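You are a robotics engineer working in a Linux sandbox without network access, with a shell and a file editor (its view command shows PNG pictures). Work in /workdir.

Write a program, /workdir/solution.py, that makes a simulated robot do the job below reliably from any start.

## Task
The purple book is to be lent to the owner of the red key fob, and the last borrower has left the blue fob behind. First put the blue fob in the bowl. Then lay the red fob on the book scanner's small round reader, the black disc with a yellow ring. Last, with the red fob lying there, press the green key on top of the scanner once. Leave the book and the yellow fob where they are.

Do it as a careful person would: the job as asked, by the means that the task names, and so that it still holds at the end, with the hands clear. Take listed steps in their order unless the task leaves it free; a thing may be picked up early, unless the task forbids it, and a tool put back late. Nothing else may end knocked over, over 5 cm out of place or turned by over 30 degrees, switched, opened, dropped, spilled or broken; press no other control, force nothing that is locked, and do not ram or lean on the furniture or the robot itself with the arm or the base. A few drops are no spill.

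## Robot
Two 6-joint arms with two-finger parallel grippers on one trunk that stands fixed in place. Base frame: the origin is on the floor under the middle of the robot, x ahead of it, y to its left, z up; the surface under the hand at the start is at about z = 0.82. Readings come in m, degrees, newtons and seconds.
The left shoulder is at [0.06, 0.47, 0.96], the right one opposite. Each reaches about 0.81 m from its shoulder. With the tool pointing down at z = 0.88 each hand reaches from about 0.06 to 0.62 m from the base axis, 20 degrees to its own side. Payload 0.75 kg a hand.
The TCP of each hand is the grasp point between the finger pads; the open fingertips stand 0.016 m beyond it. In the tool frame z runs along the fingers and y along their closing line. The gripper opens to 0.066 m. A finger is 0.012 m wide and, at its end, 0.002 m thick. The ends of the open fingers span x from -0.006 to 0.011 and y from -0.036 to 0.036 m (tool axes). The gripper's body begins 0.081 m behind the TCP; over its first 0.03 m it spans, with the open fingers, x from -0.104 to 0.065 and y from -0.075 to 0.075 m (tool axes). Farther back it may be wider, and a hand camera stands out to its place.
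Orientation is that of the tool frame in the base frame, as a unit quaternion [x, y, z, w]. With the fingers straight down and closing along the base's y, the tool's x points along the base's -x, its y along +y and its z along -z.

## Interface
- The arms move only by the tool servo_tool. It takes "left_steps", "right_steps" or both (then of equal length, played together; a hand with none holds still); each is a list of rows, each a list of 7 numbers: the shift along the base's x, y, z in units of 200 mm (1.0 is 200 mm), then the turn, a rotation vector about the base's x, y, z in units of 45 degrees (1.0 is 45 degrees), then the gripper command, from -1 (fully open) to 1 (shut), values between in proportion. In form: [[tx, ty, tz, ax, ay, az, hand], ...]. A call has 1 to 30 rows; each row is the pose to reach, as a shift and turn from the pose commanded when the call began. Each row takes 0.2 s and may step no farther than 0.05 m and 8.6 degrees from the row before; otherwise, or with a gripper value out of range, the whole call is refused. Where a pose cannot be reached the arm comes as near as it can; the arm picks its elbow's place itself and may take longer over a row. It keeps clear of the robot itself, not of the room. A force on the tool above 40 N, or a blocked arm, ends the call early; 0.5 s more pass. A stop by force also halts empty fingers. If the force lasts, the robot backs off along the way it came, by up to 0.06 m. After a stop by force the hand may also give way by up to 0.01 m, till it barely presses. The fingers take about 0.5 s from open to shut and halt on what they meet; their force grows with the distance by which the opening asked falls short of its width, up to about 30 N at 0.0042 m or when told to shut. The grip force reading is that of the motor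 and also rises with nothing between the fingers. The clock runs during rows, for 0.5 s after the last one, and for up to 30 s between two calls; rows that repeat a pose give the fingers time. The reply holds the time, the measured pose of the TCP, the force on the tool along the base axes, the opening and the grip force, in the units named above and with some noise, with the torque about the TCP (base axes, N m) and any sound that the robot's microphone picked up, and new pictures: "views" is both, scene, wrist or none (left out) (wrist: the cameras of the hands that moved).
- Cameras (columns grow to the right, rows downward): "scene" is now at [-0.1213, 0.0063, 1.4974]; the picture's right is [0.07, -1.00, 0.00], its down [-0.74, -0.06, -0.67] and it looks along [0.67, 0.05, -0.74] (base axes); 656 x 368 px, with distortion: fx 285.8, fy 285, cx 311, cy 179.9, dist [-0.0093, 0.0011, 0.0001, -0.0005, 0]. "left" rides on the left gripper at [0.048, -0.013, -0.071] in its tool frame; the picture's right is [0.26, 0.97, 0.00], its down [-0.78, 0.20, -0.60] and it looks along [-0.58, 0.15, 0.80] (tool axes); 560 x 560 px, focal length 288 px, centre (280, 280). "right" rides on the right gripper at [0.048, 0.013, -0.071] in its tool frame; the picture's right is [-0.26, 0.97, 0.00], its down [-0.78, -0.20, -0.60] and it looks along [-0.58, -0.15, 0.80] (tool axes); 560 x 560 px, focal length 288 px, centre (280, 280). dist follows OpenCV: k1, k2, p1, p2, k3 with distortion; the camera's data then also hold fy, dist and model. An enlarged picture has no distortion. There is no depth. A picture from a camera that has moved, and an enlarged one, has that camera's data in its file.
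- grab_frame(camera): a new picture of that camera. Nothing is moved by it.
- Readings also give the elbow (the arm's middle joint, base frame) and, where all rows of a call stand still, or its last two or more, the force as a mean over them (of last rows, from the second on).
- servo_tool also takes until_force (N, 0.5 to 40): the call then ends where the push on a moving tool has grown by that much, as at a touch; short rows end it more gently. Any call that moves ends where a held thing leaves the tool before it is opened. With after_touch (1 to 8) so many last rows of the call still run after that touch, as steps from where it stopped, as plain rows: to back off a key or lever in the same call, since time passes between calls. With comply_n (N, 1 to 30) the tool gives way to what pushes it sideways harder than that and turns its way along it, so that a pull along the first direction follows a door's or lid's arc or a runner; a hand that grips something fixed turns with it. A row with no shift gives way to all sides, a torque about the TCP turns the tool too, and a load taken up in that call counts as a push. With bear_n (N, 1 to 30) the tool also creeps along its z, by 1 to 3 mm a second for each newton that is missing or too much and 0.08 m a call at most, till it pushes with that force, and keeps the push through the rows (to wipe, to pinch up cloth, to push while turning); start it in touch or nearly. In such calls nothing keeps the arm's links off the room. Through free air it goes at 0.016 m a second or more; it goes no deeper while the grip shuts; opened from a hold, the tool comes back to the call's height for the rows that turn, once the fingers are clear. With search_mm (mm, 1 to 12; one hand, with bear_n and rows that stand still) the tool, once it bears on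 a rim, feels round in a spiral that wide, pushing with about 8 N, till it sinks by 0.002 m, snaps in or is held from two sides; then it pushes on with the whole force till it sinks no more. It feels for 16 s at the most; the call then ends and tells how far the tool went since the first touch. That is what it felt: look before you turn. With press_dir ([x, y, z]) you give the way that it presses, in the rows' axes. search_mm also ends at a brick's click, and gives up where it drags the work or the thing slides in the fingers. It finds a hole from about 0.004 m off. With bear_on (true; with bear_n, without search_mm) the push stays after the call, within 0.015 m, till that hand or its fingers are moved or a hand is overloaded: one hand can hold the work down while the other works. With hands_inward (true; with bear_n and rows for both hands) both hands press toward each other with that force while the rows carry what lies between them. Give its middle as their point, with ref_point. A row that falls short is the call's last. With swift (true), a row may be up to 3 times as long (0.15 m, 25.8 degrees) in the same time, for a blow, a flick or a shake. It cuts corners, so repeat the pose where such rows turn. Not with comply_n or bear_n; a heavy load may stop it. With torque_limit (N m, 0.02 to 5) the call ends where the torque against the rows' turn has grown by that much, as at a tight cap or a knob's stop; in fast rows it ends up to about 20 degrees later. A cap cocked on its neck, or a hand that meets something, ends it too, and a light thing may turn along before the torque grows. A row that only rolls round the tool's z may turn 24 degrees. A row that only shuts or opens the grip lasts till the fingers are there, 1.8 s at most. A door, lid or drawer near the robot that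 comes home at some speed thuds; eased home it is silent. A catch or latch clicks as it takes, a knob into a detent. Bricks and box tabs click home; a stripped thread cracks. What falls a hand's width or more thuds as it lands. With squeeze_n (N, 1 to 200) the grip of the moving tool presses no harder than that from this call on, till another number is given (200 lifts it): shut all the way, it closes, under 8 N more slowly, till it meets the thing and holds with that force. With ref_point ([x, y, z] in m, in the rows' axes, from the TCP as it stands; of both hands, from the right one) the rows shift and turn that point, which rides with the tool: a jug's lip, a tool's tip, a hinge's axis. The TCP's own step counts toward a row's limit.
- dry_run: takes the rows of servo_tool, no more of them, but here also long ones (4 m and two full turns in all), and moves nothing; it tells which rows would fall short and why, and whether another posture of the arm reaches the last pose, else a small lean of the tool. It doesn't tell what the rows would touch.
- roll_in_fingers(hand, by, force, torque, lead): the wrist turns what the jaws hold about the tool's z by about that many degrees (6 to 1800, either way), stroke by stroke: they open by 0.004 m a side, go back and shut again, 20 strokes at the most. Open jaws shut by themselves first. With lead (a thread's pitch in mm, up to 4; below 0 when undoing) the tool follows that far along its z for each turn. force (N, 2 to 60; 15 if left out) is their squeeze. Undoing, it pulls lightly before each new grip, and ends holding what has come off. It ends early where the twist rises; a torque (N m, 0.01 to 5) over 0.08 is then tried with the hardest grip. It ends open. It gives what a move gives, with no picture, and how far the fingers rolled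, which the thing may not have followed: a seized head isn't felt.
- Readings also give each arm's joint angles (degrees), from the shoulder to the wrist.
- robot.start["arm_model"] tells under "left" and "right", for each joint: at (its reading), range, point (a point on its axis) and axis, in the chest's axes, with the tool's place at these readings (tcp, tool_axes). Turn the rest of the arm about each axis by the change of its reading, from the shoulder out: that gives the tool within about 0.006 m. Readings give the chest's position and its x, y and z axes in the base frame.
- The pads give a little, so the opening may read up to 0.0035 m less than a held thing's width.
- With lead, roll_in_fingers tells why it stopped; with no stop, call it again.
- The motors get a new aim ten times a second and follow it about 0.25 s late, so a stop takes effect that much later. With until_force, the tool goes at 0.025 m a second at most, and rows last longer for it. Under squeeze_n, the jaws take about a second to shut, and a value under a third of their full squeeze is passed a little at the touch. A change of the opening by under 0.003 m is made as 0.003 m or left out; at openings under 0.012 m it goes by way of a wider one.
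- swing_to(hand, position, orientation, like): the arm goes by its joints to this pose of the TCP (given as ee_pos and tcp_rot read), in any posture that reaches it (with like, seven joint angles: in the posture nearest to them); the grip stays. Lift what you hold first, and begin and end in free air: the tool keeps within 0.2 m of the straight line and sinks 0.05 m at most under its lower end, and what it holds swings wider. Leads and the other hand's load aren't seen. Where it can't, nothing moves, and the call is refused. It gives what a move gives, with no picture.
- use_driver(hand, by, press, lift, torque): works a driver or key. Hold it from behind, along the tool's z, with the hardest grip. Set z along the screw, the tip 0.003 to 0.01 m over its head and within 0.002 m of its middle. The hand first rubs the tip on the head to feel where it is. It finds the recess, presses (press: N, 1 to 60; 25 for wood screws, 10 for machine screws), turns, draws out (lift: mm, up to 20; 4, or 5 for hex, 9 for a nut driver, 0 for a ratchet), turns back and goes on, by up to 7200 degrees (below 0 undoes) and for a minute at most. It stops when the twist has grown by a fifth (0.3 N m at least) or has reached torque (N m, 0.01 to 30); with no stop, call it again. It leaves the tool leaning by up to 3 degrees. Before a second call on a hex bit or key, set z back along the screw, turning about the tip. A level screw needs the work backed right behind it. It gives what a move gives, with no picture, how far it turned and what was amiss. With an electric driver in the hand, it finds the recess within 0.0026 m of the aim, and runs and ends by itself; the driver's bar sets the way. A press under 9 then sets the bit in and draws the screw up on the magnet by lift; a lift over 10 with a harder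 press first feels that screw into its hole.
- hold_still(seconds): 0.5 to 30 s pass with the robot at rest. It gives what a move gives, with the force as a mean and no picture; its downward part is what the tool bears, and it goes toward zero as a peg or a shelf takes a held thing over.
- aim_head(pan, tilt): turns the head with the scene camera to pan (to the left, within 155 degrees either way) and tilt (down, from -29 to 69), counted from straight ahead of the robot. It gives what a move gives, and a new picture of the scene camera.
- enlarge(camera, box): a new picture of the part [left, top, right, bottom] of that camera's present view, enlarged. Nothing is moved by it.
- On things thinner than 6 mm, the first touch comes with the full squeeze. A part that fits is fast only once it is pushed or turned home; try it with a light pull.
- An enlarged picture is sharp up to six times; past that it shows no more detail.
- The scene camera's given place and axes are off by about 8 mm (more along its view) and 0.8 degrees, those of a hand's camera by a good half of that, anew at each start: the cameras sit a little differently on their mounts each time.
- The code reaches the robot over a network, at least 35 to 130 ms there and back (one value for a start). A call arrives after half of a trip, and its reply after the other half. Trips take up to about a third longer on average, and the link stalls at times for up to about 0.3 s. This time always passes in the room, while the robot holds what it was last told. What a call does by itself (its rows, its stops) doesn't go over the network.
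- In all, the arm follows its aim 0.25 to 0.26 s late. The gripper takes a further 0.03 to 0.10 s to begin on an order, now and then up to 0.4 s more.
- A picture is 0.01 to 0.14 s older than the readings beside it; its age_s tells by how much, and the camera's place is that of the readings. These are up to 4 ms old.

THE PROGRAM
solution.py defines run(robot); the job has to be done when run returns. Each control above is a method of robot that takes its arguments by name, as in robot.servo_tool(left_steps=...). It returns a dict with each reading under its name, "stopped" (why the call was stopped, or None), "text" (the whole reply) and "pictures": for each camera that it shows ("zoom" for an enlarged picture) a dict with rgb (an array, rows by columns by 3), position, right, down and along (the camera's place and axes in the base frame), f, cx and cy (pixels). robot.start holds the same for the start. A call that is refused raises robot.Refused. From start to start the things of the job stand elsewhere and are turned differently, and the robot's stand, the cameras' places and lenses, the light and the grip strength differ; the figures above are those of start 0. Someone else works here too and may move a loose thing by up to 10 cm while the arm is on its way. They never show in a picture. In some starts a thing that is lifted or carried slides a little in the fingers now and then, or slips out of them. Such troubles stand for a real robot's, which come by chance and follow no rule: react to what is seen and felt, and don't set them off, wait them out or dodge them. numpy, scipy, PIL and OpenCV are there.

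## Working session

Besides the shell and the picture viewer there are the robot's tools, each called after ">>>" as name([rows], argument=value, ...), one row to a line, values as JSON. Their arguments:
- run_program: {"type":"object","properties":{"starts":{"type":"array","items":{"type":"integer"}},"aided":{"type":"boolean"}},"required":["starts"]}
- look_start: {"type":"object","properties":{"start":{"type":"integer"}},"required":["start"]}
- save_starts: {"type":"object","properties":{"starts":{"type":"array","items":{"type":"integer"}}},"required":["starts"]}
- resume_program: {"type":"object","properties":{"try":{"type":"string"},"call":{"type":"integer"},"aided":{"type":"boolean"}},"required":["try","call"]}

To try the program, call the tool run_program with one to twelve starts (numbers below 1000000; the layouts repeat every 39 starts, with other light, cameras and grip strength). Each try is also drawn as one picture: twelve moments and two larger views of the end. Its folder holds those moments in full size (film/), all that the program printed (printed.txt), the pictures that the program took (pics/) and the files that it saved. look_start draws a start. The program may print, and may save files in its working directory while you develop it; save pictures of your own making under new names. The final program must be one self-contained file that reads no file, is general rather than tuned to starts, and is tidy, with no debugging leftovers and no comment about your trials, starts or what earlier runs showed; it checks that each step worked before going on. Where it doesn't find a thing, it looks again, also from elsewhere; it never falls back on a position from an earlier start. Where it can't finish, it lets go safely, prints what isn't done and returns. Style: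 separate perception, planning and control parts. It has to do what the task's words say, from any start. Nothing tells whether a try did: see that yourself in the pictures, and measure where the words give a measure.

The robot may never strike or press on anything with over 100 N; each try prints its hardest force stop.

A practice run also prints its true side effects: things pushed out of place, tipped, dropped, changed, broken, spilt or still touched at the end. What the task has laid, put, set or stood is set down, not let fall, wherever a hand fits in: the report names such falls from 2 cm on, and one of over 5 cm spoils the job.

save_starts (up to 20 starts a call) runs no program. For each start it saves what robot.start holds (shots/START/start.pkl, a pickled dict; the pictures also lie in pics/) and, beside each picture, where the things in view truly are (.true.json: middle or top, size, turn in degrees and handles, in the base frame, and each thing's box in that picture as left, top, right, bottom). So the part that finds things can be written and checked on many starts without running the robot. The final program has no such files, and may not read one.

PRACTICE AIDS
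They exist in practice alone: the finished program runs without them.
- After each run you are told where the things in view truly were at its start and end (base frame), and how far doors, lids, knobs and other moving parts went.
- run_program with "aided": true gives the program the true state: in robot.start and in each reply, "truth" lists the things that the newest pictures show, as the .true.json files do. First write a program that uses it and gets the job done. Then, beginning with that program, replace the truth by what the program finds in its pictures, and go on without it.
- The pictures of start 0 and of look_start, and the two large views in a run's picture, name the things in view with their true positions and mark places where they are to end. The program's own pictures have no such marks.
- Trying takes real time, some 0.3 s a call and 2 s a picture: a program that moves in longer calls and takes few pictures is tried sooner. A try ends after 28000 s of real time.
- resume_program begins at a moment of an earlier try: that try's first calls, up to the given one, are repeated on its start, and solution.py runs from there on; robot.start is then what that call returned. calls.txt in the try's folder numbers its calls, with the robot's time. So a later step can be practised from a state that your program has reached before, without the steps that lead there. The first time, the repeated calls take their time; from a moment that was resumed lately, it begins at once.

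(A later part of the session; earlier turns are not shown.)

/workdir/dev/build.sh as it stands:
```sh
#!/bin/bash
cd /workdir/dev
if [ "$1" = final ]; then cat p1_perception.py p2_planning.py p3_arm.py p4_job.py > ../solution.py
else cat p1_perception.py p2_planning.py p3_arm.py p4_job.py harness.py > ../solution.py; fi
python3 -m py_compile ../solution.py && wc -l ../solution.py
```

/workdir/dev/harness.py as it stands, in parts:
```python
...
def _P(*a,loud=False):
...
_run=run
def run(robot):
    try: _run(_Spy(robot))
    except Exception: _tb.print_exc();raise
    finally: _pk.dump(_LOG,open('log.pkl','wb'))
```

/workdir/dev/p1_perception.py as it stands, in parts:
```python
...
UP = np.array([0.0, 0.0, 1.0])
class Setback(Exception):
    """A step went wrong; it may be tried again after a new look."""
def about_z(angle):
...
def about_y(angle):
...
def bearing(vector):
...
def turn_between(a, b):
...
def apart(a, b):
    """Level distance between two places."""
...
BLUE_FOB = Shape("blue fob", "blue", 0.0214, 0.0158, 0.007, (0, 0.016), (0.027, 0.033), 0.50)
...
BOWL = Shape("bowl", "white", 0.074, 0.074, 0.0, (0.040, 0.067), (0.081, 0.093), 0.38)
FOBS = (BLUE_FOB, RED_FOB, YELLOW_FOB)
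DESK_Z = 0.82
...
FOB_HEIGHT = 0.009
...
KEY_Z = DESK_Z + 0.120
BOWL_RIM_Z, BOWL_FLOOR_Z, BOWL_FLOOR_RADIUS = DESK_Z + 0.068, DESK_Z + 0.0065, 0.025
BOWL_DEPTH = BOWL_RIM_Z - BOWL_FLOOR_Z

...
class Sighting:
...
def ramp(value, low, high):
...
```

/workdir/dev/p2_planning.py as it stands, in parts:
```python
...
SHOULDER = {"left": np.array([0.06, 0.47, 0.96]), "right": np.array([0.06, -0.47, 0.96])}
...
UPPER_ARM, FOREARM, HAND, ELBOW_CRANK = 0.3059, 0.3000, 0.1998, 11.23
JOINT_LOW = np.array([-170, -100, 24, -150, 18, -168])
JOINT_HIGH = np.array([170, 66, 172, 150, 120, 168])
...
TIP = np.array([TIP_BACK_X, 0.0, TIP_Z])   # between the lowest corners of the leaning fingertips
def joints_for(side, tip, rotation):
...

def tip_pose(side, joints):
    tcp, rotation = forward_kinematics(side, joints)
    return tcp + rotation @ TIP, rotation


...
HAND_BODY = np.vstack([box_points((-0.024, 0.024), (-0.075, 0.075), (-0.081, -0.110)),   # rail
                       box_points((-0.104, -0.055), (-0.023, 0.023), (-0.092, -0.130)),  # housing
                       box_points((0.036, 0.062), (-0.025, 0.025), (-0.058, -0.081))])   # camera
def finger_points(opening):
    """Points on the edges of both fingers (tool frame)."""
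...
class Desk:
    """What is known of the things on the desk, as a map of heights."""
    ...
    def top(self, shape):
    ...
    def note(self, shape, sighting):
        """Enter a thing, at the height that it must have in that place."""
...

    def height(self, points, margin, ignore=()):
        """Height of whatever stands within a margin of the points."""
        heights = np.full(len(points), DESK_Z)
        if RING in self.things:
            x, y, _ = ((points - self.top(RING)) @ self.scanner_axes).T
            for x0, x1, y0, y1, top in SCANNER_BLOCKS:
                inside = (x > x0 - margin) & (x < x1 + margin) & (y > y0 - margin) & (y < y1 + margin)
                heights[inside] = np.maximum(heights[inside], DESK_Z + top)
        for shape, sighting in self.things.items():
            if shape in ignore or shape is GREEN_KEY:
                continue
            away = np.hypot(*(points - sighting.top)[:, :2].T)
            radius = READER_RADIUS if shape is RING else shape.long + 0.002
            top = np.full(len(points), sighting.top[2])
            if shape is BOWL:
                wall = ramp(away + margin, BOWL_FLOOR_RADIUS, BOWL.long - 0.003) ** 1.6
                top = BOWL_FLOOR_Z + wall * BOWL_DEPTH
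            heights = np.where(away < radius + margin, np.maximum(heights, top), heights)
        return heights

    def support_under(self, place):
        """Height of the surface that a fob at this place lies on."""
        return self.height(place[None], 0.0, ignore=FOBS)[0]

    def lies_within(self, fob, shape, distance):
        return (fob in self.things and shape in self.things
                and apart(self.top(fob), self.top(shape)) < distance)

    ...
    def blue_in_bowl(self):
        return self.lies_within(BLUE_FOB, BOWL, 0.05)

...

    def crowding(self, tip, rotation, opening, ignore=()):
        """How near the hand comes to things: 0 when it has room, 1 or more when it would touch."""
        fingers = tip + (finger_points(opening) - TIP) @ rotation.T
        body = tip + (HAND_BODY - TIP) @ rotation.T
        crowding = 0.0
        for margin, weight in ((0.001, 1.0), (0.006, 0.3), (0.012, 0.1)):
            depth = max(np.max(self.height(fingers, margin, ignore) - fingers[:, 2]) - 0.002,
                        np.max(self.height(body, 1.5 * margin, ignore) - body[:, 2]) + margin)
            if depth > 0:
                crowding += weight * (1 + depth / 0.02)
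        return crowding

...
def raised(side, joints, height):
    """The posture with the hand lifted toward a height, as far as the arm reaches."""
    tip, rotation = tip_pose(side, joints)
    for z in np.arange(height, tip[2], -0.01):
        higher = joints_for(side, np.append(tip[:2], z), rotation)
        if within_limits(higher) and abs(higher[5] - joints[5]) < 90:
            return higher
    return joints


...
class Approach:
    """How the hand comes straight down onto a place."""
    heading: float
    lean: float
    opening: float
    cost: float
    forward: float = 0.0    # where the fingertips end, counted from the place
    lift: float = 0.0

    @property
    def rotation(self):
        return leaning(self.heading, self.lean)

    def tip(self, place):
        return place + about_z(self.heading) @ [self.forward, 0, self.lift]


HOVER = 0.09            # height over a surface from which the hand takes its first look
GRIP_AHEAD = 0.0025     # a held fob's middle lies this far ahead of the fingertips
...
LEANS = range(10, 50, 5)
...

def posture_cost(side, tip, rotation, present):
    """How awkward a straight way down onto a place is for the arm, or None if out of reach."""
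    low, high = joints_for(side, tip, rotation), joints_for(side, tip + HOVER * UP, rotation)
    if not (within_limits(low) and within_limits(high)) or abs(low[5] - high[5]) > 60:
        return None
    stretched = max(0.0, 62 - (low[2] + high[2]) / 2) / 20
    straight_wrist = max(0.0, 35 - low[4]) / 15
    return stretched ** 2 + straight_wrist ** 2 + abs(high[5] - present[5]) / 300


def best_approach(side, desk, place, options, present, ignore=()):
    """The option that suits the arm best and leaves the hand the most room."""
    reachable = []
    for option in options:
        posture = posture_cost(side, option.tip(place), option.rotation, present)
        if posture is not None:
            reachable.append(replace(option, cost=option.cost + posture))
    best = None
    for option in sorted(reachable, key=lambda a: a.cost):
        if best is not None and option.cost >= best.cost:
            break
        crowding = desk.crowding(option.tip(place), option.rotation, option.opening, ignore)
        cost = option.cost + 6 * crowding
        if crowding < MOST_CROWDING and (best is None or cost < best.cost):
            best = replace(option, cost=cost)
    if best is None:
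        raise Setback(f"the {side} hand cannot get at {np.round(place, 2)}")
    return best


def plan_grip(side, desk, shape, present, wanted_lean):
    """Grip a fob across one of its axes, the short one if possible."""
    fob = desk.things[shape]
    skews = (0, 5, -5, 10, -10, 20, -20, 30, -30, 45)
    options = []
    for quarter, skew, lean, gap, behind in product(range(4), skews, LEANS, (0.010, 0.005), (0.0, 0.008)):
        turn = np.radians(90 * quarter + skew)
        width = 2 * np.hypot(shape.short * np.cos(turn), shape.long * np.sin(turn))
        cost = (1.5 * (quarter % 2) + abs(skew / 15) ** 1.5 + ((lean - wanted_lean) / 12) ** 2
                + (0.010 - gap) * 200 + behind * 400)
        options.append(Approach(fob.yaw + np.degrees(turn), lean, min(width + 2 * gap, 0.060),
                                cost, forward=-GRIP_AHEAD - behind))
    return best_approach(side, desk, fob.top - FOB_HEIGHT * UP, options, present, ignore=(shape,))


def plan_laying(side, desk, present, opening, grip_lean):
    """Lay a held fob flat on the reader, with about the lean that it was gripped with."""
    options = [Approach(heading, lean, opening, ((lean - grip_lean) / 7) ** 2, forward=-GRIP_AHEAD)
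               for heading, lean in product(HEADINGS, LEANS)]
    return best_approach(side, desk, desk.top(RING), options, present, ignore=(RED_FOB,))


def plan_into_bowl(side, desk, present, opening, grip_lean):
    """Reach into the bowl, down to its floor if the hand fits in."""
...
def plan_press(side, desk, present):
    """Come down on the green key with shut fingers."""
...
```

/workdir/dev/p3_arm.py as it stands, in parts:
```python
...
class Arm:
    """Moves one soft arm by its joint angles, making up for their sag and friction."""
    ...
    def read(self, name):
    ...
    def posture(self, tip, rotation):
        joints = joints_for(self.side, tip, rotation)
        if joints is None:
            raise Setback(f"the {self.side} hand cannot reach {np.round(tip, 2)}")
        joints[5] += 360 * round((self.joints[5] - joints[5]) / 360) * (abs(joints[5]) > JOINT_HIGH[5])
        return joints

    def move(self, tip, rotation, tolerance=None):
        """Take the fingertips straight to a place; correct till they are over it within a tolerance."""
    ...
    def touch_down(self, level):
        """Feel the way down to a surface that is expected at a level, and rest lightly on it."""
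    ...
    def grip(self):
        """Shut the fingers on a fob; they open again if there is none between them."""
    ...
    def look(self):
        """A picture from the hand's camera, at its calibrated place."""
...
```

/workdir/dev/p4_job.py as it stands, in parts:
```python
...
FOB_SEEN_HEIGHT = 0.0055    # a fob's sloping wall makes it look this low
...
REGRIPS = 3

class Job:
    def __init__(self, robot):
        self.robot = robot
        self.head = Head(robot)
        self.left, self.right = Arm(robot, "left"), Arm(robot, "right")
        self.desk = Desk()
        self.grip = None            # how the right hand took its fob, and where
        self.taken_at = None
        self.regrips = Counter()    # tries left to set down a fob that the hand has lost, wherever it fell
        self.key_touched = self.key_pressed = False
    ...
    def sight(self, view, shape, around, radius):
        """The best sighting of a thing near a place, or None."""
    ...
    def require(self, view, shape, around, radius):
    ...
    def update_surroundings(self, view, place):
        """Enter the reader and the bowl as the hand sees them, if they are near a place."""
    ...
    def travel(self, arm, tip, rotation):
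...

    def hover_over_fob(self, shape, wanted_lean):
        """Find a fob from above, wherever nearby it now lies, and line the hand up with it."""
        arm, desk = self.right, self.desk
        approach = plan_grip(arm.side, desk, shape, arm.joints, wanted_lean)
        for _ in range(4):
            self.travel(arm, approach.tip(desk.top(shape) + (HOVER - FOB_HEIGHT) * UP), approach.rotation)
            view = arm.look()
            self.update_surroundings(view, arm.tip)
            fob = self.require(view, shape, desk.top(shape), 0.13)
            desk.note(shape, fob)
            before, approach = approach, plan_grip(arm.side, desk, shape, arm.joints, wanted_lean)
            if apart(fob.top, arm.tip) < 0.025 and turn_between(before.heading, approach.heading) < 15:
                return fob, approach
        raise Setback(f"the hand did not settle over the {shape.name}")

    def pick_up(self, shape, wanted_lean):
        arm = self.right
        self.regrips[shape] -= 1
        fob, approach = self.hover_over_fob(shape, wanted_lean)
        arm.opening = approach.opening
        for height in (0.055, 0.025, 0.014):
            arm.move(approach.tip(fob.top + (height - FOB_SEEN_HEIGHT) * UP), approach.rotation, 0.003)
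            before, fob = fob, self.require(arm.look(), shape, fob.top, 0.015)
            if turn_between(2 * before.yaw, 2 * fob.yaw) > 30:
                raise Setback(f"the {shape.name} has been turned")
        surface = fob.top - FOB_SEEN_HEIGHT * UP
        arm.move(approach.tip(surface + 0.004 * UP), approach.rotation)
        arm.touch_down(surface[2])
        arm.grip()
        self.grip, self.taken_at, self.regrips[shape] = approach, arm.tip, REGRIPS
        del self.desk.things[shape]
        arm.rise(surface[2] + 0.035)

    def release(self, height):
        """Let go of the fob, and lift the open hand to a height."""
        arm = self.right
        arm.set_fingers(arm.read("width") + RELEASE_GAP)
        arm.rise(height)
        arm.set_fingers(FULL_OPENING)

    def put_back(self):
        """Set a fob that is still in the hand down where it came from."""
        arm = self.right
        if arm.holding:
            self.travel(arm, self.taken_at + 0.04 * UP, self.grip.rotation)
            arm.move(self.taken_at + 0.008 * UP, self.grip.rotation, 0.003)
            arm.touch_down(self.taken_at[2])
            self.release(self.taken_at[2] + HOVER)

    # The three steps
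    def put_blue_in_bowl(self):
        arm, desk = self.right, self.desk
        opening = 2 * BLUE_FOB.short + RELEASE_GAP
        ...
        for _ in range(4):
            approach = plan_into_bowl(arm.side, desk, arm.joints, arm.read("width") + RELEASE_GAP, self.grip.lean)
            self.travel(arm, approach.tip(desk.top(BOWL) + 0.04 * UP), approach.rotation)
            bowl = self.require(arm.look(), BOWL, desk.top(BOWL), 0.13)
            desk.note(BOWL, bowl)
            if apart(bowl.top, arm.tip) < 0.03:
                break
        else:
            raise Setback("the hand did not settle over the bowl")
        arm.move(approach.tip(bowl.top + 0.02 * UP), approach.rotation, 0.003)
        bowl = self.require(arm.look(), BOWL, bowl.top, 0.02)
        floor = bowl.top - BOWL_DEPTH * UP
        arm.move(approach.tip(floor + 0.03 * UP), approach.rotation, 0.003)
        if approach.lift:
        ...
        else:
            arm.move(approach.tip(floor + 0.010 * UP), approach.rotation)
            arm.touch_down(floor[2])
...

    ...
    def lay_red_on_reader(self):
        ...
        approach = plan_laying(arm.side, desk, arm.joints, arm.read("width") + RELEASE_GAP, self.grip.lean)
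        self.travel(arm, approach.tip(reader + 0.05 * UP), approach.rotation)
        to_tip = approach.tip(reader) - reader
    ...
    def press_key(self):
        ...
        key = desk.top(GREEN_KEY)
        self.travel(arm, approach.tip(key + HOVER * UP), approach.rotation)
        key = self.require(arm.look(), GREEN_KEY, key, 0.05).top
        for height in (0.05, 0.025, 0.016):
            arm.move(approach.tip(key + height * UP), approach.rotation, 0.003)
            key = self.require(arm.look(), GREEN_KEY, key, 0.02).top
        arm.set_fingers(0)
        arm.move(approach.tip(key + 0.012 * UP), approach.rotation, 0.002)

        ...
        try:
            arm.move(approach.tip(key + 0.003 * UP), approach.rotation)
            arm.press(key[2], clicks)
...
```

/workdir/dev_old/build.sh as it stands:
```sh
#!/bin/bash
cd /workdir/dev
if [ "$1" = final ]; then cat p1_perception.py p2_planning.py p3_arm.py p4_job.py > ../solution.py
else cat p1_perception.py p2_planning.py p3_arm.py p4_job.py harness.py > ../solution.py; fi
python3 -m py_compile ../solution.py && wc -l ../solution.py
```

View /workdir/runs/011_start8/film.png

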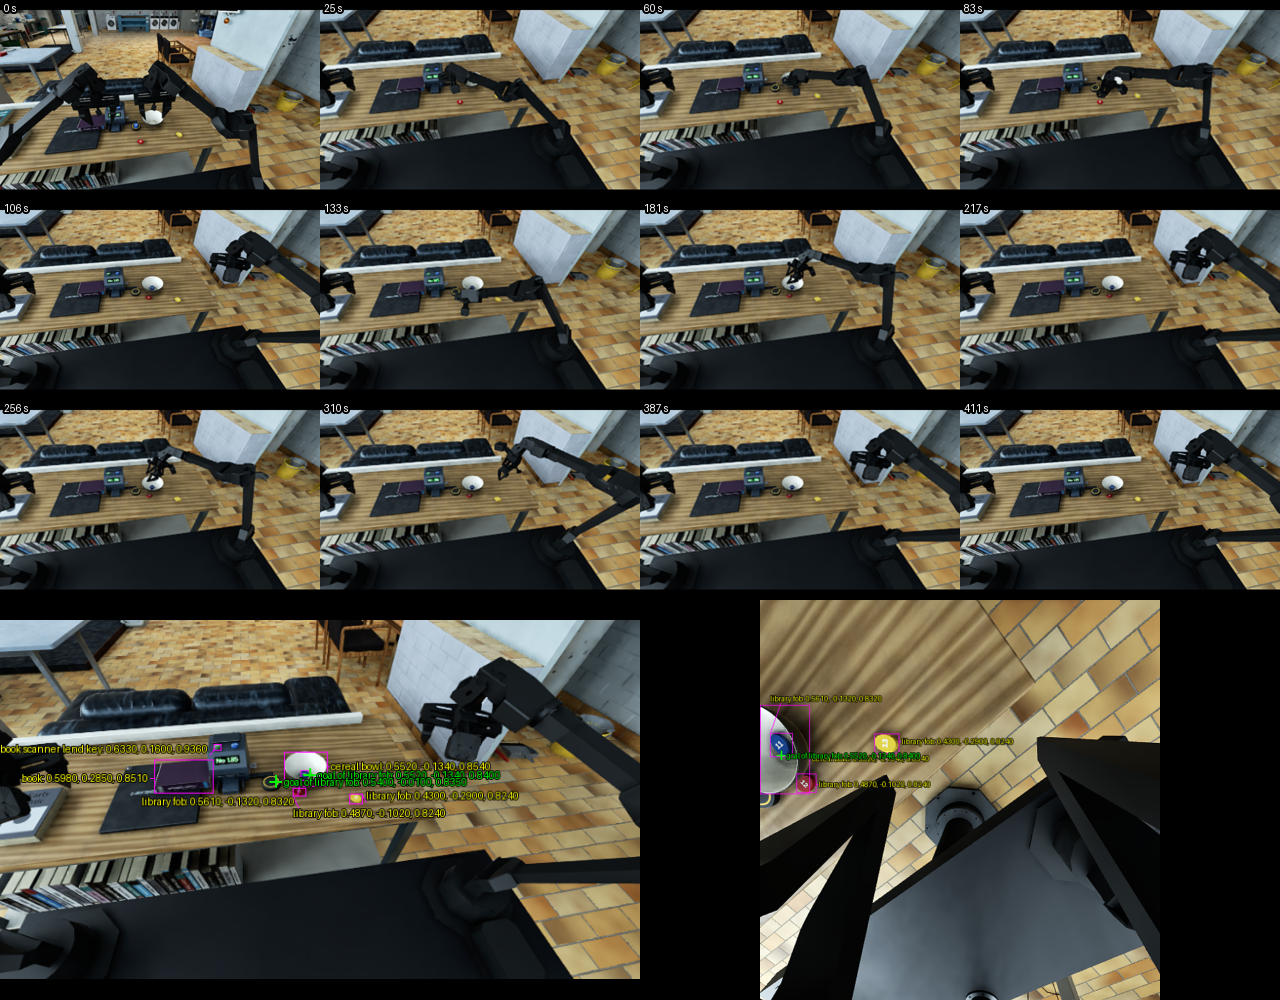

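```bash
cd /workdir/dev; python3 - <<'E'
def sub(s,a,b):
    assert s.count(a)==1,(s.count(a),a)
    return s.replace(a,b)
s=open('p2_planning.py').read()
s=sub(s,'JOINT_LOW = np.array([-170, -100, 24, -150, 18, -168])','JOINT_LOW = np.array([-170, -100, 38, -150, 18, -168])')
s=sub(s,'''def tip_pose(side, joints):''','''def eased_joints_for(side, tip, rotation):
    """Like joints_for, with the hand leaned outward where the elbow would else be too straight."""
    outward = about_z(bearing(tip - SHOULDER[side]))
    for lean in range(0, 21):
        joints = joints_for(side, tip, outward @ about_y(-lean) @ outward.T @ rotation)
        if joints is not None and joints[2] > JOINT_LOW[2]:
            return joints
    return None


def tip_pose(side, joints):''')
s=sub(s,'''    def height(self, points, margin, ignore=()):
        """Height of whatever stands within a margin of the points."""
''','''    def height(self, points, margin, ignore=(), under_rim=False):
        """Height of whatever stands within a margin of the points, which may be under the bowl's rim."""
''')
s=sub(s,'''                top = BOWL_FLOOR_Z + wall * BOWL_DEPTH
''','''                top = BOWL_FLOOR_Z + wall * BOWL_DEPTH
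                if under_rim:
                    bulge = ramp(points[:, 2], DESK_Z, BOWL_RIM_Z) ** 0.7
                    radius = BOWL_FOOT_RADIUS + bulge * (radius - BOWL_FOOT_RADIUS)
''')
s=sub(s,'return self.height(place[None], 0.0, ignore=FOBS)[0]','return self.height(place[None], 0.0, ignore=FOBS, under_rim=True)[0]')
s=sub(s,'''    def lies_within(self''','''    def slant_at(self, place):
        """How far the hand backs off for each bit of rise, to come out from under the bowl's rim."""
        away = apart(place, self.top(BOWL))
        if away < BOWL_FOOT_RADIUS + 0.01:
            return np.zeros(3)
        return (place - self.top(BOWL)) * [1, 1, 0] / away * max(0.0, BOWL.long + 0.035 - away) / 0.05

    def lies_within(self''')
s=sub(s,'return self.lies_within(BLUE_FOB, BOWL, 0.05)','return self.lies_within(BLUE_FOB, BOWL, BOWL_FOOT_RADIUS + 0.01)')
s=sub(s,'''    def crowding(self, tip, rotation, opening, ignore=()):
        """How near the hand comes to things: 0 when it has room, 1 or more when it would touch."""
        fingers = tip + (finger_points(opening) - TIP) @ rotation.T
        body = tip + (HAND_BODY - TIP) @ rotation.T
        crowding = 0.0
''','''    def crowding(self, place, approach, ignore):
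        """How near the hand comes to things: 0 when it has room, 1 or more when it would touch."""
        fingers, body = (approach.tip(place) + (points - TIP) @ approach.rotation.T
                         for points in (finger_points(approach.opening), HAND_BODY))
        crowding = 0.0
''')
s=sub(s,'self.height(fingers, margin, ignore) - fingers','self.height(fingers, margin, ignore, any(approach.slant)) - fingers')
s=sub(s,'''        higher = joints_for(side, np.append(tip[:2], z), rotation)''','''        higher = eased_joints_for(side, np.append(tip[:2], z), rotation)''')
s=sub(s,'"""How the hand comes straight down onto a place."""','"""How the hand comes down onto a place."""')
s=sub(s,'''    lift: float = 0.0
''','''    lift: float = 0.0
    slant: tuple = (0.0, 0.0, 0.0)
''')
s=sub(s,'''    def tip(self, place):
        return place + about_z(self.heading) @ [self.forward, 0, self.lift]
''','''    def tip(self, place, height=0.0):
        """Where the fingertips are at a height over the end of their way."""
        return place + about_z(self.heading) @ [self.forward, 0, self.lift] + height * (UP + self.slant)
''')
s=sub(s,'''def posture_cost(side, tip, rotation, present):
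    """How awkward a straight way down onto a place is for the arm, or None if out of reach."""
    low, high = joints_for(side, tip, rotation), joints_for(side, tip + HOVER * UP, rotation)
''','''def posture_cost(side, place, approach, present):
    """How awkward the way down onto a place is for the arm, or None if it is out of reach."""
    low = joints_for(side, approach.tip(place), approach.rotation)
    high = low if low is None else eased_joints_for(side, approach.tip(place, HOVER), approach.rotation)
''')
s=sub(s,'posture_cost(side, option.tip(place), option.rotation, present)','posture_cost(side, place, option, present)')
s=sub(s,'desk.crowding(option.tip(place), option.rotation, option.opening, ignore)','desk.crowding(place, option, ignore)')
s=sub(s,'''    options = []
    for quarter, skew, lean, gap, behind in product(range(4), skews, LEANS, (0.010, 0.005), (0.0, 0.008)):''','''    slant, options = tuple(desk.slant_at(fob.top)), []
    for quarter, skew, lean, gap in product(range(4), skews, LEANS, (0.010, 0.005)):''')
s=sub(s,' * 200 + behind * 400)',' * 200)')
s=sub(s,'forward=-GRIP_AHEAD - behind))','forward=-GRIP_AHEAD, slant=slant))')
open('p2_planning.py','w').write(s)

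s=open('p1_perception.py').read()
s=sub(s,'BOWL_RIM_Z, BOWL_FLOOR_Z, BOWL_FLOOR_RADIUS = DESK_Z + 0.068, DESK_Z + 0.0065, 0.025\n','BOWL_RIM_Z, BOWL_FLOOR_Z = DESK_Z + 0.068, DESK_Z + 0.0065\nBOWL_FLOOR_RADIUS, BOWL_FOOT_RADIUS = 0.025, 0.030\n')
open('p1_perception.py','w').write(s)

s=open('p3_arm.py').read()
s=sub(s,'''        joints = joints_for(self.side, tip, rotation)
        if joints is None:''','''        joints = eased_joints_for(self.side, tip, rotation)
        if joints is None:''')
open('p3_arm.py','w').write(s)

s=open('p4_job.py').read()
i,j=s.index('    def hover_over_fob'),s.index('    def release(')
s=s[:i]+'''    def hover_over_fob(self, shape, wanted_lean):
        """Find a fob from above, wherever nearby it now lies, and line the hand up with it."""
        arm, desk = self.right, self.desk
        approach = plan_grip(arm.side, desk, shape, arm.joints, wanted_lean)
        for _ in range(4):
            self.travel(arm, approach.tip(desk.top(shape), HOVER - FOB_HEIGHT), approach.rotation)
            view = arm.look()
            self.update_surroundings(view, desk.top(shape))
            fob = self.require(view, shape, desk.top(shape), 0.13)
            desk.note(shape, fob)
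            before, approach = approach, plan_grip(arm.side, desk, shape, arm.joints, wanted_lean)
            if (apart(approach.tip(fob.top, HOVER - FOB_HEIGHT), arm.tip) < 0.025
                    and turn_between(before.heading, approach.heading) < 15):
                return fob, approach
        raise Setback(f"the hand did not settle over the {shape.name}")

    def descend_to_fob(self, shape, fob, approach):
        """Bring the open fingers down round a fob, with looks on the way."""
        arm = self.right
        arm.opening = approach.opening
        for height in (0.055, 0.025, 0.014):
            arm.move(approach.tip(foot_of(fob), height), approach.rotation, 0.003)
            seen = self.sight(arm.look(), shape, fob.top, 0.015)
            if seen is None and height < 0.02 and any(approach.slant):
                break    # the bowl's rim is between the camera and the fob
            if seen is None or turn_between(2 * seen.yaw, 2 * fob.yaw) > 30:
                raise Setback(f"the {shape.name} has been moved")
            fob = seen
        arm.move(approach.tip(foot_of(fob)) + 0.004 * UP, approach.rotation)
        arm.touch_down(foot_of(fob)[2])

    def pick_up(self, shape, wanted_lean):
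        arm = self.right
        self.regrips[shape] -= 1
        fob, approach = self.hover_over_fob(shape, wanted_lean)
        try:
            self.descend_to_fob(shape, fob, approach)
            arm.grip()
            self.grip, self.taken_at, self.regrips[shape] = approach, arm.tip, REGRIPS
            del self.desk.things[shape]
        finally:
            arm.move(arm.tip + 0.035 * UP + 0.05 * np.array(approach.slant), approach.rotation)

'''+s[j:]
s=sub(s,'''            self.travel(arm, self.taken_at + 0.04 * UP, self.grip.rotation)
            arm.move(self.taken_at + 0.008 * UP, self.grip.rotation, 0.003)
            arm.touch_down(self.taken_at[2])
            self.release(self.taken_at[2] + HOVER)
''','''            self.travel(arm, self.taken_at + 0.04 * UP, self.grip.rotation)
            arm.move(self.taken_at + 0.008 * UP, self.grip.rotation, 0.003)
            arm.touch_down(self.taken_at[2])
            self.release(self.taken_at[2] + HOVER)
''')
s=sub(s,'''            self.grip, self.taken_at, self.regrips[shape] = approach, arm.tip, REGRIPS
''','''            self.grip, self.taken_at, self.regrips[shape] = approach, arm.tip + back_off, REGRIPS
''')
s=sub(s,'''        try:
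            self.descend_to_fob''','''        back_off = 0.05 * np.array(approach.slant)
        try:
            self.descend_to_fob''')
s=sub(s,'arm.tip + 0.035 * UP + 0.05 * np.array(approach.slant)','arm.tip + back_off + 0.035 * UP')
s=sub(s,'''            self.travel(arm, approach.tip(desk.top(BOWL) + 0.04 * UP), approach.rotation)
''','''            self.travel(arm, approach.tip(desk.top(BOWL), 0.03 - approach.lift), approach.rotation)
''')
s=sub(s,'''        arm.move(approach.tip(bowl.top + 0.02 * UP), approach.rotation, 0.003)
        bowl = self.require(arm.look(), BOWL, bowl.top, 0.02)
''','')
s=sub(s,'approach.tip(floor + 0.03 * UP)','approach.tip(floor, 0.025)')
s=sub(s,'approach.tip(floor + 0.010 * UP)','approach.tip(floor, 0.010)')
s=sub(s,'if apart(bowl.top, arm.tip) < 0.03:','if apart(approach.tip(bowl.top), arm.tip) < 0.025:')
s=sub(s,'approach.tip(reader + 0.05 * UP)','approach.tip(reader, 0.04)')
s=sub(s,'approach.tip(key + HOVER * UP)','approach.tip(key, HOVER)')
s=sub(s,'approach.tip(key + height * UP)','approach.tip(key, height)')
s=sub(s,'approach.tip(key + 0.012 * UP)','approach.tip(key, 0.012)')
s=sub(s,'approach.tip(key + 0.003 * UP)','approach.tip(key, 0.003)')
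s=sub(s,'''class Job:
''','''def foot_of(fob):
    """The spot that a fob lies on, from a sighting by a hand's camera."""
    return fob.top - FOB_SEEN_HEIGHT * UP


class Job:
''')
open('p4_job.py','w').write(s)
E
./build.sh; cat > /tmp/plans.py <<'E'
import json,glob,sys,numpy as np,time,pickle,os
os.chdir('/tmp')
sys.path.insert(0,'/workdir')
import solution as S
np.set_printoptions(precision=3,suppress=True)
def desk(s):
    T=json.load(open(glob.glob(f'/workdir/shots/{s}/pics/*scene*.true.json')[0]))['things']
    g=lambda n:[t for t in T if t['name']==n]
    d=S.Desk()
    d.note(S.RING,S.Sighting(np.array(g('book scanner fob reader')[0]['top']),0,1))
    d.note(S.GREEN_KEY,S.Sighting(np.array(g('book scanner lend key')[0]['centre']),0,1))
    d.note(S.BOWL,S.Sighting(np.array(g('cereal bowl')[0]['centre']),0,1))
    return d,g('library fob')
def f(side,d,p,place,ig):
    lo=S.joints_for(side,p.tip(place),p.rotation);hi=S.eased_joints_for(side,p.tip(place,.09),p.rotation)
    return f'h{p.heading:.0f} l{p.lean} o{p.opening*1e3:.0f} lift{p.lift*1e3:.0f} c{p.cost:.1f} cr{d.crowding(place,p,ig):.1f} q3 {lo[2]:.0f}/{hi[2]:.0f}'
if __name__=='__main__':
  for s in range(26):
    d,F=desk(s);z=np.zeros(6);t=time.time()
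    p=S.plan_into_bowl('right',d,z,0.042,20);p=S.plan_into_bowl('right',d,z,0.042,p.lean);t=time.time()-t
    floor=np.append(d.top(S.BOWL)[:2],S.BOWL_FLOOR_Z)
    q=S.plan_laying('right',d,z,0.042,20);k=S.plan_press('left',d,z)
    o=f'{s} bowl {f("right",d,p,floor,())} | lay {f("right",d,q,d.top(S.RING),())} | key {f("left",d,k,d.top(S.GREEN_KEY)+[0,0,.005],())}'
    b=[x for x in F if x['centre'][2]>.83]
    if b:
        d.note(S.BLUE_FOB,S.Sighting(np.array(b[0]['centre']),b[0]['yaw']+90,1))
        g=S.plan_grip('right',d,S.BLUE_FOB,z,p.lean);o+=' | blue '+f('right',d,g,d.top(S.BLUE_FOB)-[0,0,.009],(S.BLUE_FOB,))
    print(o,round(t,1))
E
python3 /tmp/plans.py
```

```text
1195 ../solution.py
0 bowl h-150 l20 o42 lift0 c0.7 cr0.1 q3 64/55 | lay h130 l20 o42 lift0 c0.3 cr0.0 q3 69/61 | key h-30 l30 o0 lift0 c1.0 cr0.0 q3 62/43 | blue h0 l20 o52 lift0 c0.4 cr0.0 q3 87/79 1.3
1 bowl h-50 l20 o42 lift0 c1.0 cr0.1 q3 65/57 | lay h20 l20 o42 lift0 c0.5 cr0.0 q3 65/56 | key h-70 l25 o0 lift0 c0.5 cr0.0 q3 70/53 | blue h0 l25 o52 lift0 c0.6 cr0.0 q3 62/53 1.2
2 bowl h10 l20 o42 lift0 c1.2 cr0.1 q3 63/54 | lay h40 l25 o42 lift0 c1.2 cr0.0 q3 60/50 | key h20 l20 o0 lift0 c0.4 cr0.0 q3 70/52 | blue h5 l25 o52 lift0 c1.9 cr0.0 q3 42/40 0.7
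3 bowl h60 l20 o42 lift0 c1.2 cr0.1 q3 64/55 | lay h40 l25 o42 lift0 c1.2 cr0.0 q3 60/50 | key h20 l20 o0 lift0 c0.4 cr0.0 q3 70/52 | blue h5 l25 o52 lift0 c1.9 cr0.0 q3 42/40 0.7
4 bowl h0 l20 o42 lift0 c1.2 cr0.1 q3 64/56 | lay h-20 l20 o42 lift0 c0.3 cr0.0 q3 65/56 | key h-50 l25 o0 lift0 c0.7 cr0.0 q3 66/48 | blue h0 l20 o52 lift0 c0.4 cr0.0 q3 74/66 0.8
5 bowl h20 l30 o42 lift0 c4.9 cr0.6 q3 43/40 | lay h60 l20 o42 lift0 c1.0 cr0.0 q3 54/43 | key h-50 l30 o0 lift0 c0.8 cr0.0 q3 67/50 | blue h0 l35 o52 lift0 c0.7 cr0.0 q3 59/51 0.5
6 bowl h-140 l20 o42 lift0 c0.8 cr0.1 q3 61/52 | lay h-20 l20 o42 lift0 c0.3 cr0.0 q3 65/56 | key h-50 l25 o0 lift0 c0.7 cr0.0 q3 66/48 | blue h0 l20 o52 lift0 c0.4 cr0.0 q3 74/66 1.3
7 bowl h100 l20 o42 lift0 c1.0 cr0.1 q3 68/59 | lay h20 l20 o42 lift0 c0.5 cr0.0 q3 65/56 | key h-70 l25 o0 lift0 c0.5 cr0.0 q3 70/53 | blue h0 l25 o52 lift0 c0.6 cr0.0 q3 62/53 1.0
8 bowl h60 l20 o42 lift0 c1.2 cr0.1 q3 65/56 | lay h20 l25 o42 lift0 c3.3 cr0.2 q3 40/41 | key h-40 l35 o0 lift0 c1.6 cr0.0 q3 58/39 | blue h5 l30 o52 lift0 c3.3 cr0.1 q3 39/40 0.7
9 bowl h20 l25 o42 lift0 c1.3 cr0.1 q3 62/54 | lay h20 l20 o42 lift0 c0.5 cr0.0 q3 65/56 | key h-70 l25 o0 lift0 c0.5 cr0.0 q3 70/53 | blue h0 l25 o52 lift0 c0.4 cr0.0 q3 62/53 0.6
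10 bowl h-70 l20 o42 lift0 c0.9 cr0.1 q3 66/57 | lay h-20 l20 o42 lift0 c0.3 cr0.0 q3 65/56 | key h-50 l25 o0 lift0 c0.7 cr0.0 q3 66/48 | blue h0 l20 o52 lift0 c0.4 cr0.0 q3 74/66 1.3
11 bowl h50 l25 o42 lift0 c1.3 cr0.1 q3 62/54 | lay h20 l20 o42 lift0 c0.5 cr0.0 q3 65/56 | key h-70 l25 o0 lift0 c0.5 cr0.0 q3 70/53 | blue h0 l25 o52 lift0 c0.4 cr0.0 q3 62/53 0.6
12 bowl h110 l20 o42 lift0 c1.0 cr0.1 q3 64/56 | lay h20 l20 o42 lift0 c0.5 cr0.0 q3 65/56 | key h-70 l25 o0 lift0 c0.5 cr0.0 q3 70/53 | blue h347 l25 o52 lift0 c0.7 cr0.0 q3 58/48 1.1
13 bowl h100 l20 o42 lift0 c1.1 cr0.1 q3 65/57 | lay h20 l20 o42 lift0 c0.5 cr0.0 q3 65/56 | key h-70 l25 o0 lift0 c0.5 cr0.0 q3 70/53 | blue h103 l20 o52 lift0 c1.1 cr0.0 q3 54/43 1.0
14 bowl h120 l20 o42 lift0 c1.0 cr0.1 q3 65/57 | lay h20 l20 o42 lift0 c0.5 cr0.0 q3 65/56 | key h-70 l25 o0 lift0 c0.5 cr0.0 q3 70/53 | blue h446 l20 o52 lift0 c0.5 cr0.0 q3 67/58 1.1
15 bowl h100 l20 o42 lift0 c1.0 cr0.1 q3 66/58 | lay h-20 l20 o42 lift0 c0.3 cr0.0 q3 65/56 | key h-50 l25 o0 lift0 c0.7 cr0.0 q3 66/48 | blue h0 l20 o52 lift0 c0.4 cr0.0 q3 74/66 1.0
16 bowl h120 l20 o42 lift0 c1.0 cr0.1 q3 64/56 | lay h20 l20 o42 lift0 c0.5 cr0.0 q3 65/56 | key h-70 l25 o0 lift0 c0.5 cr0.0 q3 70/53 | blue h0 l25 o52 lift0 c0.6 cr0.0 q3 62/53 1.1
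17 bowl h140 l20 o42 lift0 c1.0 cr0.1 q3 63/54 | lay h90 l20 o42 lift0 c0.5 cr0.0 q3 62/52 | key h-70 l25 o0 lift0 c0.5 cr0.0 q3 70/53 | blue h-5 l30 o52 lift0 c1.3 cr0.0 q3 63/54 1.2
18 bowl h-10 l20 o42 lift0 c1.2 cr0.1 q3 65/57 | lay h-20 l20 o42 lift0 c0.3 cr0.0 q3 65/56 | key h-50 l25 o0 lift0 c0.7 cr0.0 q3 66/48 | blue h0 l20 o52 lift0 c0.4 cr0.0 q3 74/66 0.8
19 bowl h-60 l20 o42 lift0 c1.0 cr0.1 q3 65/57 | lay h-20 l20 o42 lift0 c0.3 cr0.0 q3 65/56 | key h-50 l25 o0 lift0 c0.7 cr0.0 q3 66/48 | blue h448 l20 o52 lift0 c0.4 cr0.0 q3 79/72 1.1
20 bowl h-30 l20 o42 lift0 c1.1 cr0.1 q3 66/58 | lay h20 l20 o42 lift0 c0.5 cr0.0 q3 65/56 | key h-70 l25 o0 lift0 c0.5 cr0.0 q3 70/53 | blue h0 l25 o52 lift0 c0.6 cr0.0 q3 62/53 1.0
21 bowl h10 l25 o42 lift0 c1.2 cr0.1 q3 64/56 | lay h60 l20 o42 lift0 c1.0 cr0.0 q3 54/43 | key h-50 l30 o0 lift0 c0.8 cr0.0 q3 67/50 | blue h5 l30 o52 lift0 c1.0 cr0.0 q3 57/48 0.6
22 bowl h90 l20 o42 lift0 c1.1 cr0.1 q3 65/56 | lay h20 l20 o42 lift0 c0.5 cr0.0 q3 65/56 | key h-70 l25 o0 lift0 c0.5 cr0.0 q3 70/53 | blue h0 l25 o52 lift0 c0.6 cr0.0 q3 62/53 0.8
23 bowl h110 l20 o42 lift0 c1.0 cr0.1 q3 67/58 | lay h80 l20 o42 lift0 c1.4 cr0.0 q3 47/39 | key h20 l20 o0 lift0 c0.4 cr0.0 q3 70/52 | blue h5 l25 o52 lift0 c1.9 cr0.0 q3 42/40 1.0
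24 bowl h70 l20 o42 lift0 c1.2 cr0.1 q3 64/56 | lay h40 l25 o42 lift0 c1.2 cr0.0 q3 60/50 | key h20 l20 o0 lift0 c0.4 cr0.0 q3 70/52 | blue h5 l25 o52 lift0 c1.9 cr0.0 q3 42/40 0.7
25 bowl h-70 l20 o42 lift0 c0.9 cr0.1 q3 65/56 | lay h80 l20 o42 lift0 c0.5 cr0.0 q3 65/56 | key h-70 l25 o0 lift0 c0.5 cr0.0 q3 70/53 | blue h0 l25 o52 lift0 c1.4 cr0.1 q3 62/53 1.3
```

```bash
cd /workdir/dev; python3 - <<'E'
def sub(s,a,b):
    assert s.count(a)==1,(s.count(a),a)
    return s.replace(a,b)
s=open('p2_planning.py').read()
s=sub(s,'stretched = max(0.0, 62 - (low[2] + high[2]) / 2) / 20','stretched = max(0.0, 62 - low[2]) / 12')
s=sub(s,'((lean - grip_lean) / 7) ** 2','((lean - grip_lean) / 12) ** 2')
open('p2_planning.py','w').write(s)
s=open('harness.py').read()
s=sub(s,'''def run(robot):
    try:''','''def run(robot):
    pics=robot.start.setdefault('pictures',{})
    for c in('scene','left','right'):
        if c not in pics: pics[c]=robot.grab_frame(camera=c)['pictures'][c]
    try:''')
open('harness.py','w').write(s)
open('inject.py','w').write('''

# ===== recovery test: let the fob go once, part way through a chosen carrying move =====
_send2=Arm.send;_ST={'n':0,'done':False}
def _s2(self,commands,**o):
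    if self.holding and not _ST['done'] and len(commands)>2:
        if 'rng' not in _ST:
            _ST['rng']=np.random.default_rng(int(abs(self.robot.start['left_ee_pos'][0])*1e5)+SEED);_ST['k']=_ST['rng'].choice(CHOICES)
        key=(_ST.get('fob'),_ST['n']);_ST['n']+=1
        if key==(('blue','red')[_ST['k']//10],_ST['k']%10):
            _ST['done']=True;m=max(1,int(len(commands)*_ST['rng'].uniform(*SHARE)))
            _send2(self,commands[:m]);_P('TEST DROP',key,self.tip,loud=True)
            self.opening=0.05;_send2(self,[self.command]*2);self.opening=0;_send2(self,[self.command]*6)
    _send2(self,commands,**o)
Arm.send=_s2
_pu=Job.pick_up
def _pu2(self,shape,l):
    _ST['fob']=shape.colour;_ST['n']=0;return _pu(self,shape,l)
Job.pick_up=_pu2
''')
open('build.sh','w').write('''#!/bin/bash
cd /workdir/dev
cat p1_perception.py p2_planning.py p3_arm.py p4_job.py > ../solution.py
if [ "$1" != final ]; then cat harness.py >> ../solution.py; fi
if [ "$1" = inject ]; then cat inject.py >> ../solution.py; echo "$2" >> ../solution.py; fi
python3 -m py_compile ../solution.py && wc -l ../solution.py
''')
E
./build.sh; python3 /tmp/plans.py | sed -n '3p;6p;9p;22p;24p'; grep -n -B1 -A1 aim_head ../runs/011_start8/calls.txt | head -20
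```

```text
1198 ../solution.py
2 bowl h70 l20 o42 lift0 c1.2 cr0.1 q3 63/54 | lay h40 l25 o42 lift0 c0.7 cr0.0 q3 60/50 | key h40 l20 o0 lift0 c0.4 cr0.0 q3 60/39 | blue h10 l30 o52 lift0 c2.2 cr0.0 q3 53/43 0.7
5 bowl h20 l35 o42 lift10 c5.5 cr0.1 q3 48/40 | lay h70 l25 o42 lift0 c0.7 cr0.0 q3 60/51 | key h-20 l25 o0 lift0 c0.6 cr0.0 q3 61/41 | blue h0 l35 o52 lift0 c0.5 cr0.0 q3 59/51 0.5
8 bowl h70 l20 o42 lift0 c1.2 cr0.1 q3 62/53 | lay h10 l35 o42 lift0 c2.7 cr0.0 q3 52/42 | key h-40 l35 o0 lift0 c1.2 cr0.0 q3 58/39 | blue h10 l35 o42 lift0 c4.3 cr0.0 q3 52/42 0.8
21 bowl h60 l25 o42 lift0 c1.2 cr0.1 q3 62/53 | lay h70 l25 o42 lift0 c0.7 cr0.0 q3 60/51 | key h-20 l25 o0 lift0 c0.6 cr0.0 q3 61/41 | blue h5 l30 o52 lift0 c0.9 cr0.0 q3 57/48 0.7
23 bowl h120 l20 o42 lift0 c1.0 cr0.1 q3 61/52 | lay h20 l30 o42 lift0 c1.2 cr0.0 q3 60/51 | key h40 l20 o0 lift0 c0.4 cr0.0 q3 60/39 | blue h10 l30 o52 lift0 c2.2 cr0.0 q3 53/43 1.0
6-6 17.2 s servo_tool
7:7 18.4 s aim_head
8-8 18.5 s enlarge
--
61-61 105.4 s servo_tool
62:62 106.5 s aim_head
63-63 106.5 s enlarge
--
85-85 144.2 s servo_tool
86:86 145.2 s aim_head
87-87 145.3 s enlarge
--
93-93 168.8 s servo_tool
94:94 169.9 s aim_head
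95-95 169.9 s enlarge
--
101-101 193.0 s servo_tool
102:102 194.1 s aim_head
103-103 194.1 s enlarge
--
```

>>> resume_program(try="011_start8", call=85, aided=true)

```text
start 8: the program ran to its end; ended at 245 s after 76 calls; force stops 0; side effects: none; picture: runs/012_start8/film.png
truly, at the start (base frame, m): library fob middle [0.54, -0.01, 0.839], turned -90.0 degrees; cereal bowl middle [0.558, -0.132, 0.854], turned -74.0 degrees; library fob middle [0.411, -0.031, 0.824], turned 164.0 degrees; book scanner fob reader top [0.54, -0.01, 0.835], turned -90.0 degrees; book scanner lend key middle [0.633, 0.16, 0.936], slid to -0.0 (shut 0.0, open 0.004); library fob middle [0.43, -0.29, 0.824], turned -50.0 degrees; book scanner return key middle [0.633, 0.1, 0.936], slid to -0.0 (shut 0.0, open 0.004)
truly, at the end (base frame, m): library fob middle [0.562, -0.134, 0.832], turned -98.0 degrees; cereal bowl middle [0.552, -0.137, 0.854], turned -77.0 degrees; library fob middle [0.541, -0.011, 0.839], turned -160.0 degrees; book scanner fob reader top [0.54, -0.01, 0.835], turned -90.0 degrees; book scanner lend key middle [0.633, 0.16, 0.936], slid to -0.0 (shut 0.0, open 0.004); library fob middle [0.43, -0.29, 0.824], turned -50.0 degrees; book middle [0.598, 0.285, 0.851], turned 90.0 degrees
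truly, parts that move: book scanner lend key slides from 0 (shut) to 4 (open) mm: -0 at the start, -0 to 4 on the way, -0 at the end; book scanner return key slides from 0 (shut) to 4 (open) mm: -0 at the start, -0 to -0 on the way, -0 at the end
   !! 67 servo_tool None ['heard: click']
```

>>> resume_program(try="011_start8", call=61, aided=true)

```text
start 8: the program ran to its end; ended at 199 s after 70 calls; force stops 0; side effects: none; picture: runs/013_start8/film.png
truly, at the start (base frame, m): library fob middle [0.54, -0.01, 0.839], turned -90.0 degrees; cereal bowl middle [0.558, -0.132, 0.854], turned -74.0 degrees; library fob middle [0.411, -0.031, 0.824], turned 164.0 degrees; book scanner fob reader top [0.54, -0.01, 0.835], turned -90.0 degrees; book scanner lend key middle [0.633, 0.16, 0.936], slid to -0.0 (shut 0.0, open 0.004); library fob middle [0.43, -0.29, 0.824], turned -50.0 degrees; book scanner return key middle [0.633, 0.1, 0.936], slid to -0.0 (shut 0.0, open 0.004)
truly, at the end (base frame, m): library fob middle [0.562, -0.134, 0.832], turned -98.0 degrees; cereal bowl middle [0.552, -0.136, 0.854], turned -77.0 degrees; library fob middle [0.542, -0.009, 0.839], turned -164.0 degrees; book scanner fob reader top [0.54, -0.01, 0.835], turned -90.0 degrees; book scanner lend key middle [0.633, 0.16, 0.936], slid to -0.0 (shut 0.0, open 0.004); library fob middle [0.43, -0.29, 0.824], turned -50.0 degrees; book middle [0.598, 0.285, 0.851], turned 90.0 degrees
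truly, parts that move: book scanner lend key slides from 0 (shut) to 4 (open) mm: -0 at the start, -0 to 4 on the way, -0 at the end; book scanner return key slides from 0 (shut) to 4 (open) mm: -0 at the start, -0 to -0 on the way, -0 at the end
   !! 61 servo_tool None ['heard: click']
```

```bash
cd /workdir; grep -v '^   [0-9]' runs/012_start8/trace.txt | cut -c1-230 | sed -n 7,45p; dev/build.sh inject 'SEED=1;CHOICES=[1,1,1,11,11,0];SHARE=(0.25,1.0)'
```

```text
   plan Approach(heading=np.float64(358.2227310798593), lean=40, opening=0.06, cost=np.float64(1.7805620124081811), forward=-0.0025, lift=0.0, slant=(np.float64(-0.6563078456351606), np.float64(0.3295263600068835), np.float64(-0.0
>> travel right [ 0.4285 -0.0583  0.91  ]
 look 6 right tip [ 0.4213 -0.0651  0.8996] mount [-5.2 -2.2  5.5] 0.5
   sight bowl: None
   sight red fob: [ 0.4889 -0.1076  0.8276] yaw 85 sup 0.88
   plan Approach(heading=np.float64(349.95976642360677), lean=40, opening=0.06, cost=np.float64(1.8962544663330536), forward=-0.0025, lift=0.0, slant=(np.float64(-0.9525848262899352), np.float64(0.1567467665051786), np.float64(-0.
>> travel right [ 0.4092 -0.0945  0.91  ]
 look 8 right tip [ 0.4106 -0.092   0.9082] mount [-5.  -2.2  5.3] 0.3
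   sight bowl: None
   sight red fob: [ 0.4915 -0.1072  0.8271] yaw 87 sup 0.85
   plan Approach(heading=np.float64(352.29340312096997), lean=40, opening=0.06, cost=np.float64(3.126077428991106), forward=-0.0025, lift=0.0, slant=(np.float64(-0.9991218550510453), np.float64(0.17977520594483445), np.float64(-0.
>> move [ 0.434  -0.0969  0.8766] 0.003
 look 10 right tip [ 0.4326 -0.0969  0.8798] mount [-5.  -2.2  5.3] 0.3
   sight red fob: [ 0.4914 -0.106   0.8275] yaw 88 sup 0.88
>> move [ 0.464  -0.1011  0.847 ] 0.003
 look 12 right tip [ 0.4638 -0.1032  0.8454] mount [-5.  -2.2  5.3] 0.3
   sight red fob: [ 0.4907 -0.1047  0.8282] yaw 88 sup 0.86
>> move [ 0.4742 -0.1018  0.8367] 0.003
 look 14 right tip [ 0.4747 -0.1008  0.8357] mount [-5.  -2.2  5.3] 0.3
   sight red fob: [ 0.4897 -0.1045  0.8292] yaw 86 sup 0.85
>> move [ 0.4872 -0.1041  0.8277]
>> touch_down 0.8237075760222201
>> move [ 0.4413 -0.096   0.857 ]
   plan Approach(heading=10, lean=45, opening=0.0545, cost=np.float64(2.1242718686092252), forward=-0.0025, lift=0.0, slant=(0.0, 0.0, 0.0))
>> travel right [0.5356 0.0055 0.875 ]
>> move [0.5356 0.0055 0.861 ] 0.003
 look 27 right tip [0.5366 0.0047 0.8615] mount [-5.  -2.2  5.3] 0.3
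   sight red fob: [0.5373 0.006  0.8647] yaw 110 sup 0.78
   sight reader: [ 0.5419 -0.0135  0.8345] yaw 171 sup 0.49
>> move [ 0.5412 -0.0148  0.8495] 0.003
 look 30 right tip [ 0.5408 -0.0152  0.8511] mount [-5.  -2.2  5.3] 0.3
   sight red fob: [ 0.5408 -0.0143  0.8553] yaw 113 sup 0.82
   sight reader: [ 0.543  -0.0133  0.835 ] yaw -171 sup 0.83
>> move [ 0.543  -0.0143  0.846 ] 0.003
 look 34 right tip [ 0.544  -0.0143  0.845 ] mount [-5.  -2.2  5.3] 0.3
   sight red fob: [ 0.5436 -0.0138  0.8495] yaw 115 sup 0.86
   sight reader: [ 0.543  -0.0134  0.8345] yaw -169 sup 0.83
>> move [ 0.5433 -0.0139  0.8405]
>> touch_down 0.8345227576780985
1218 ../solution.py
```

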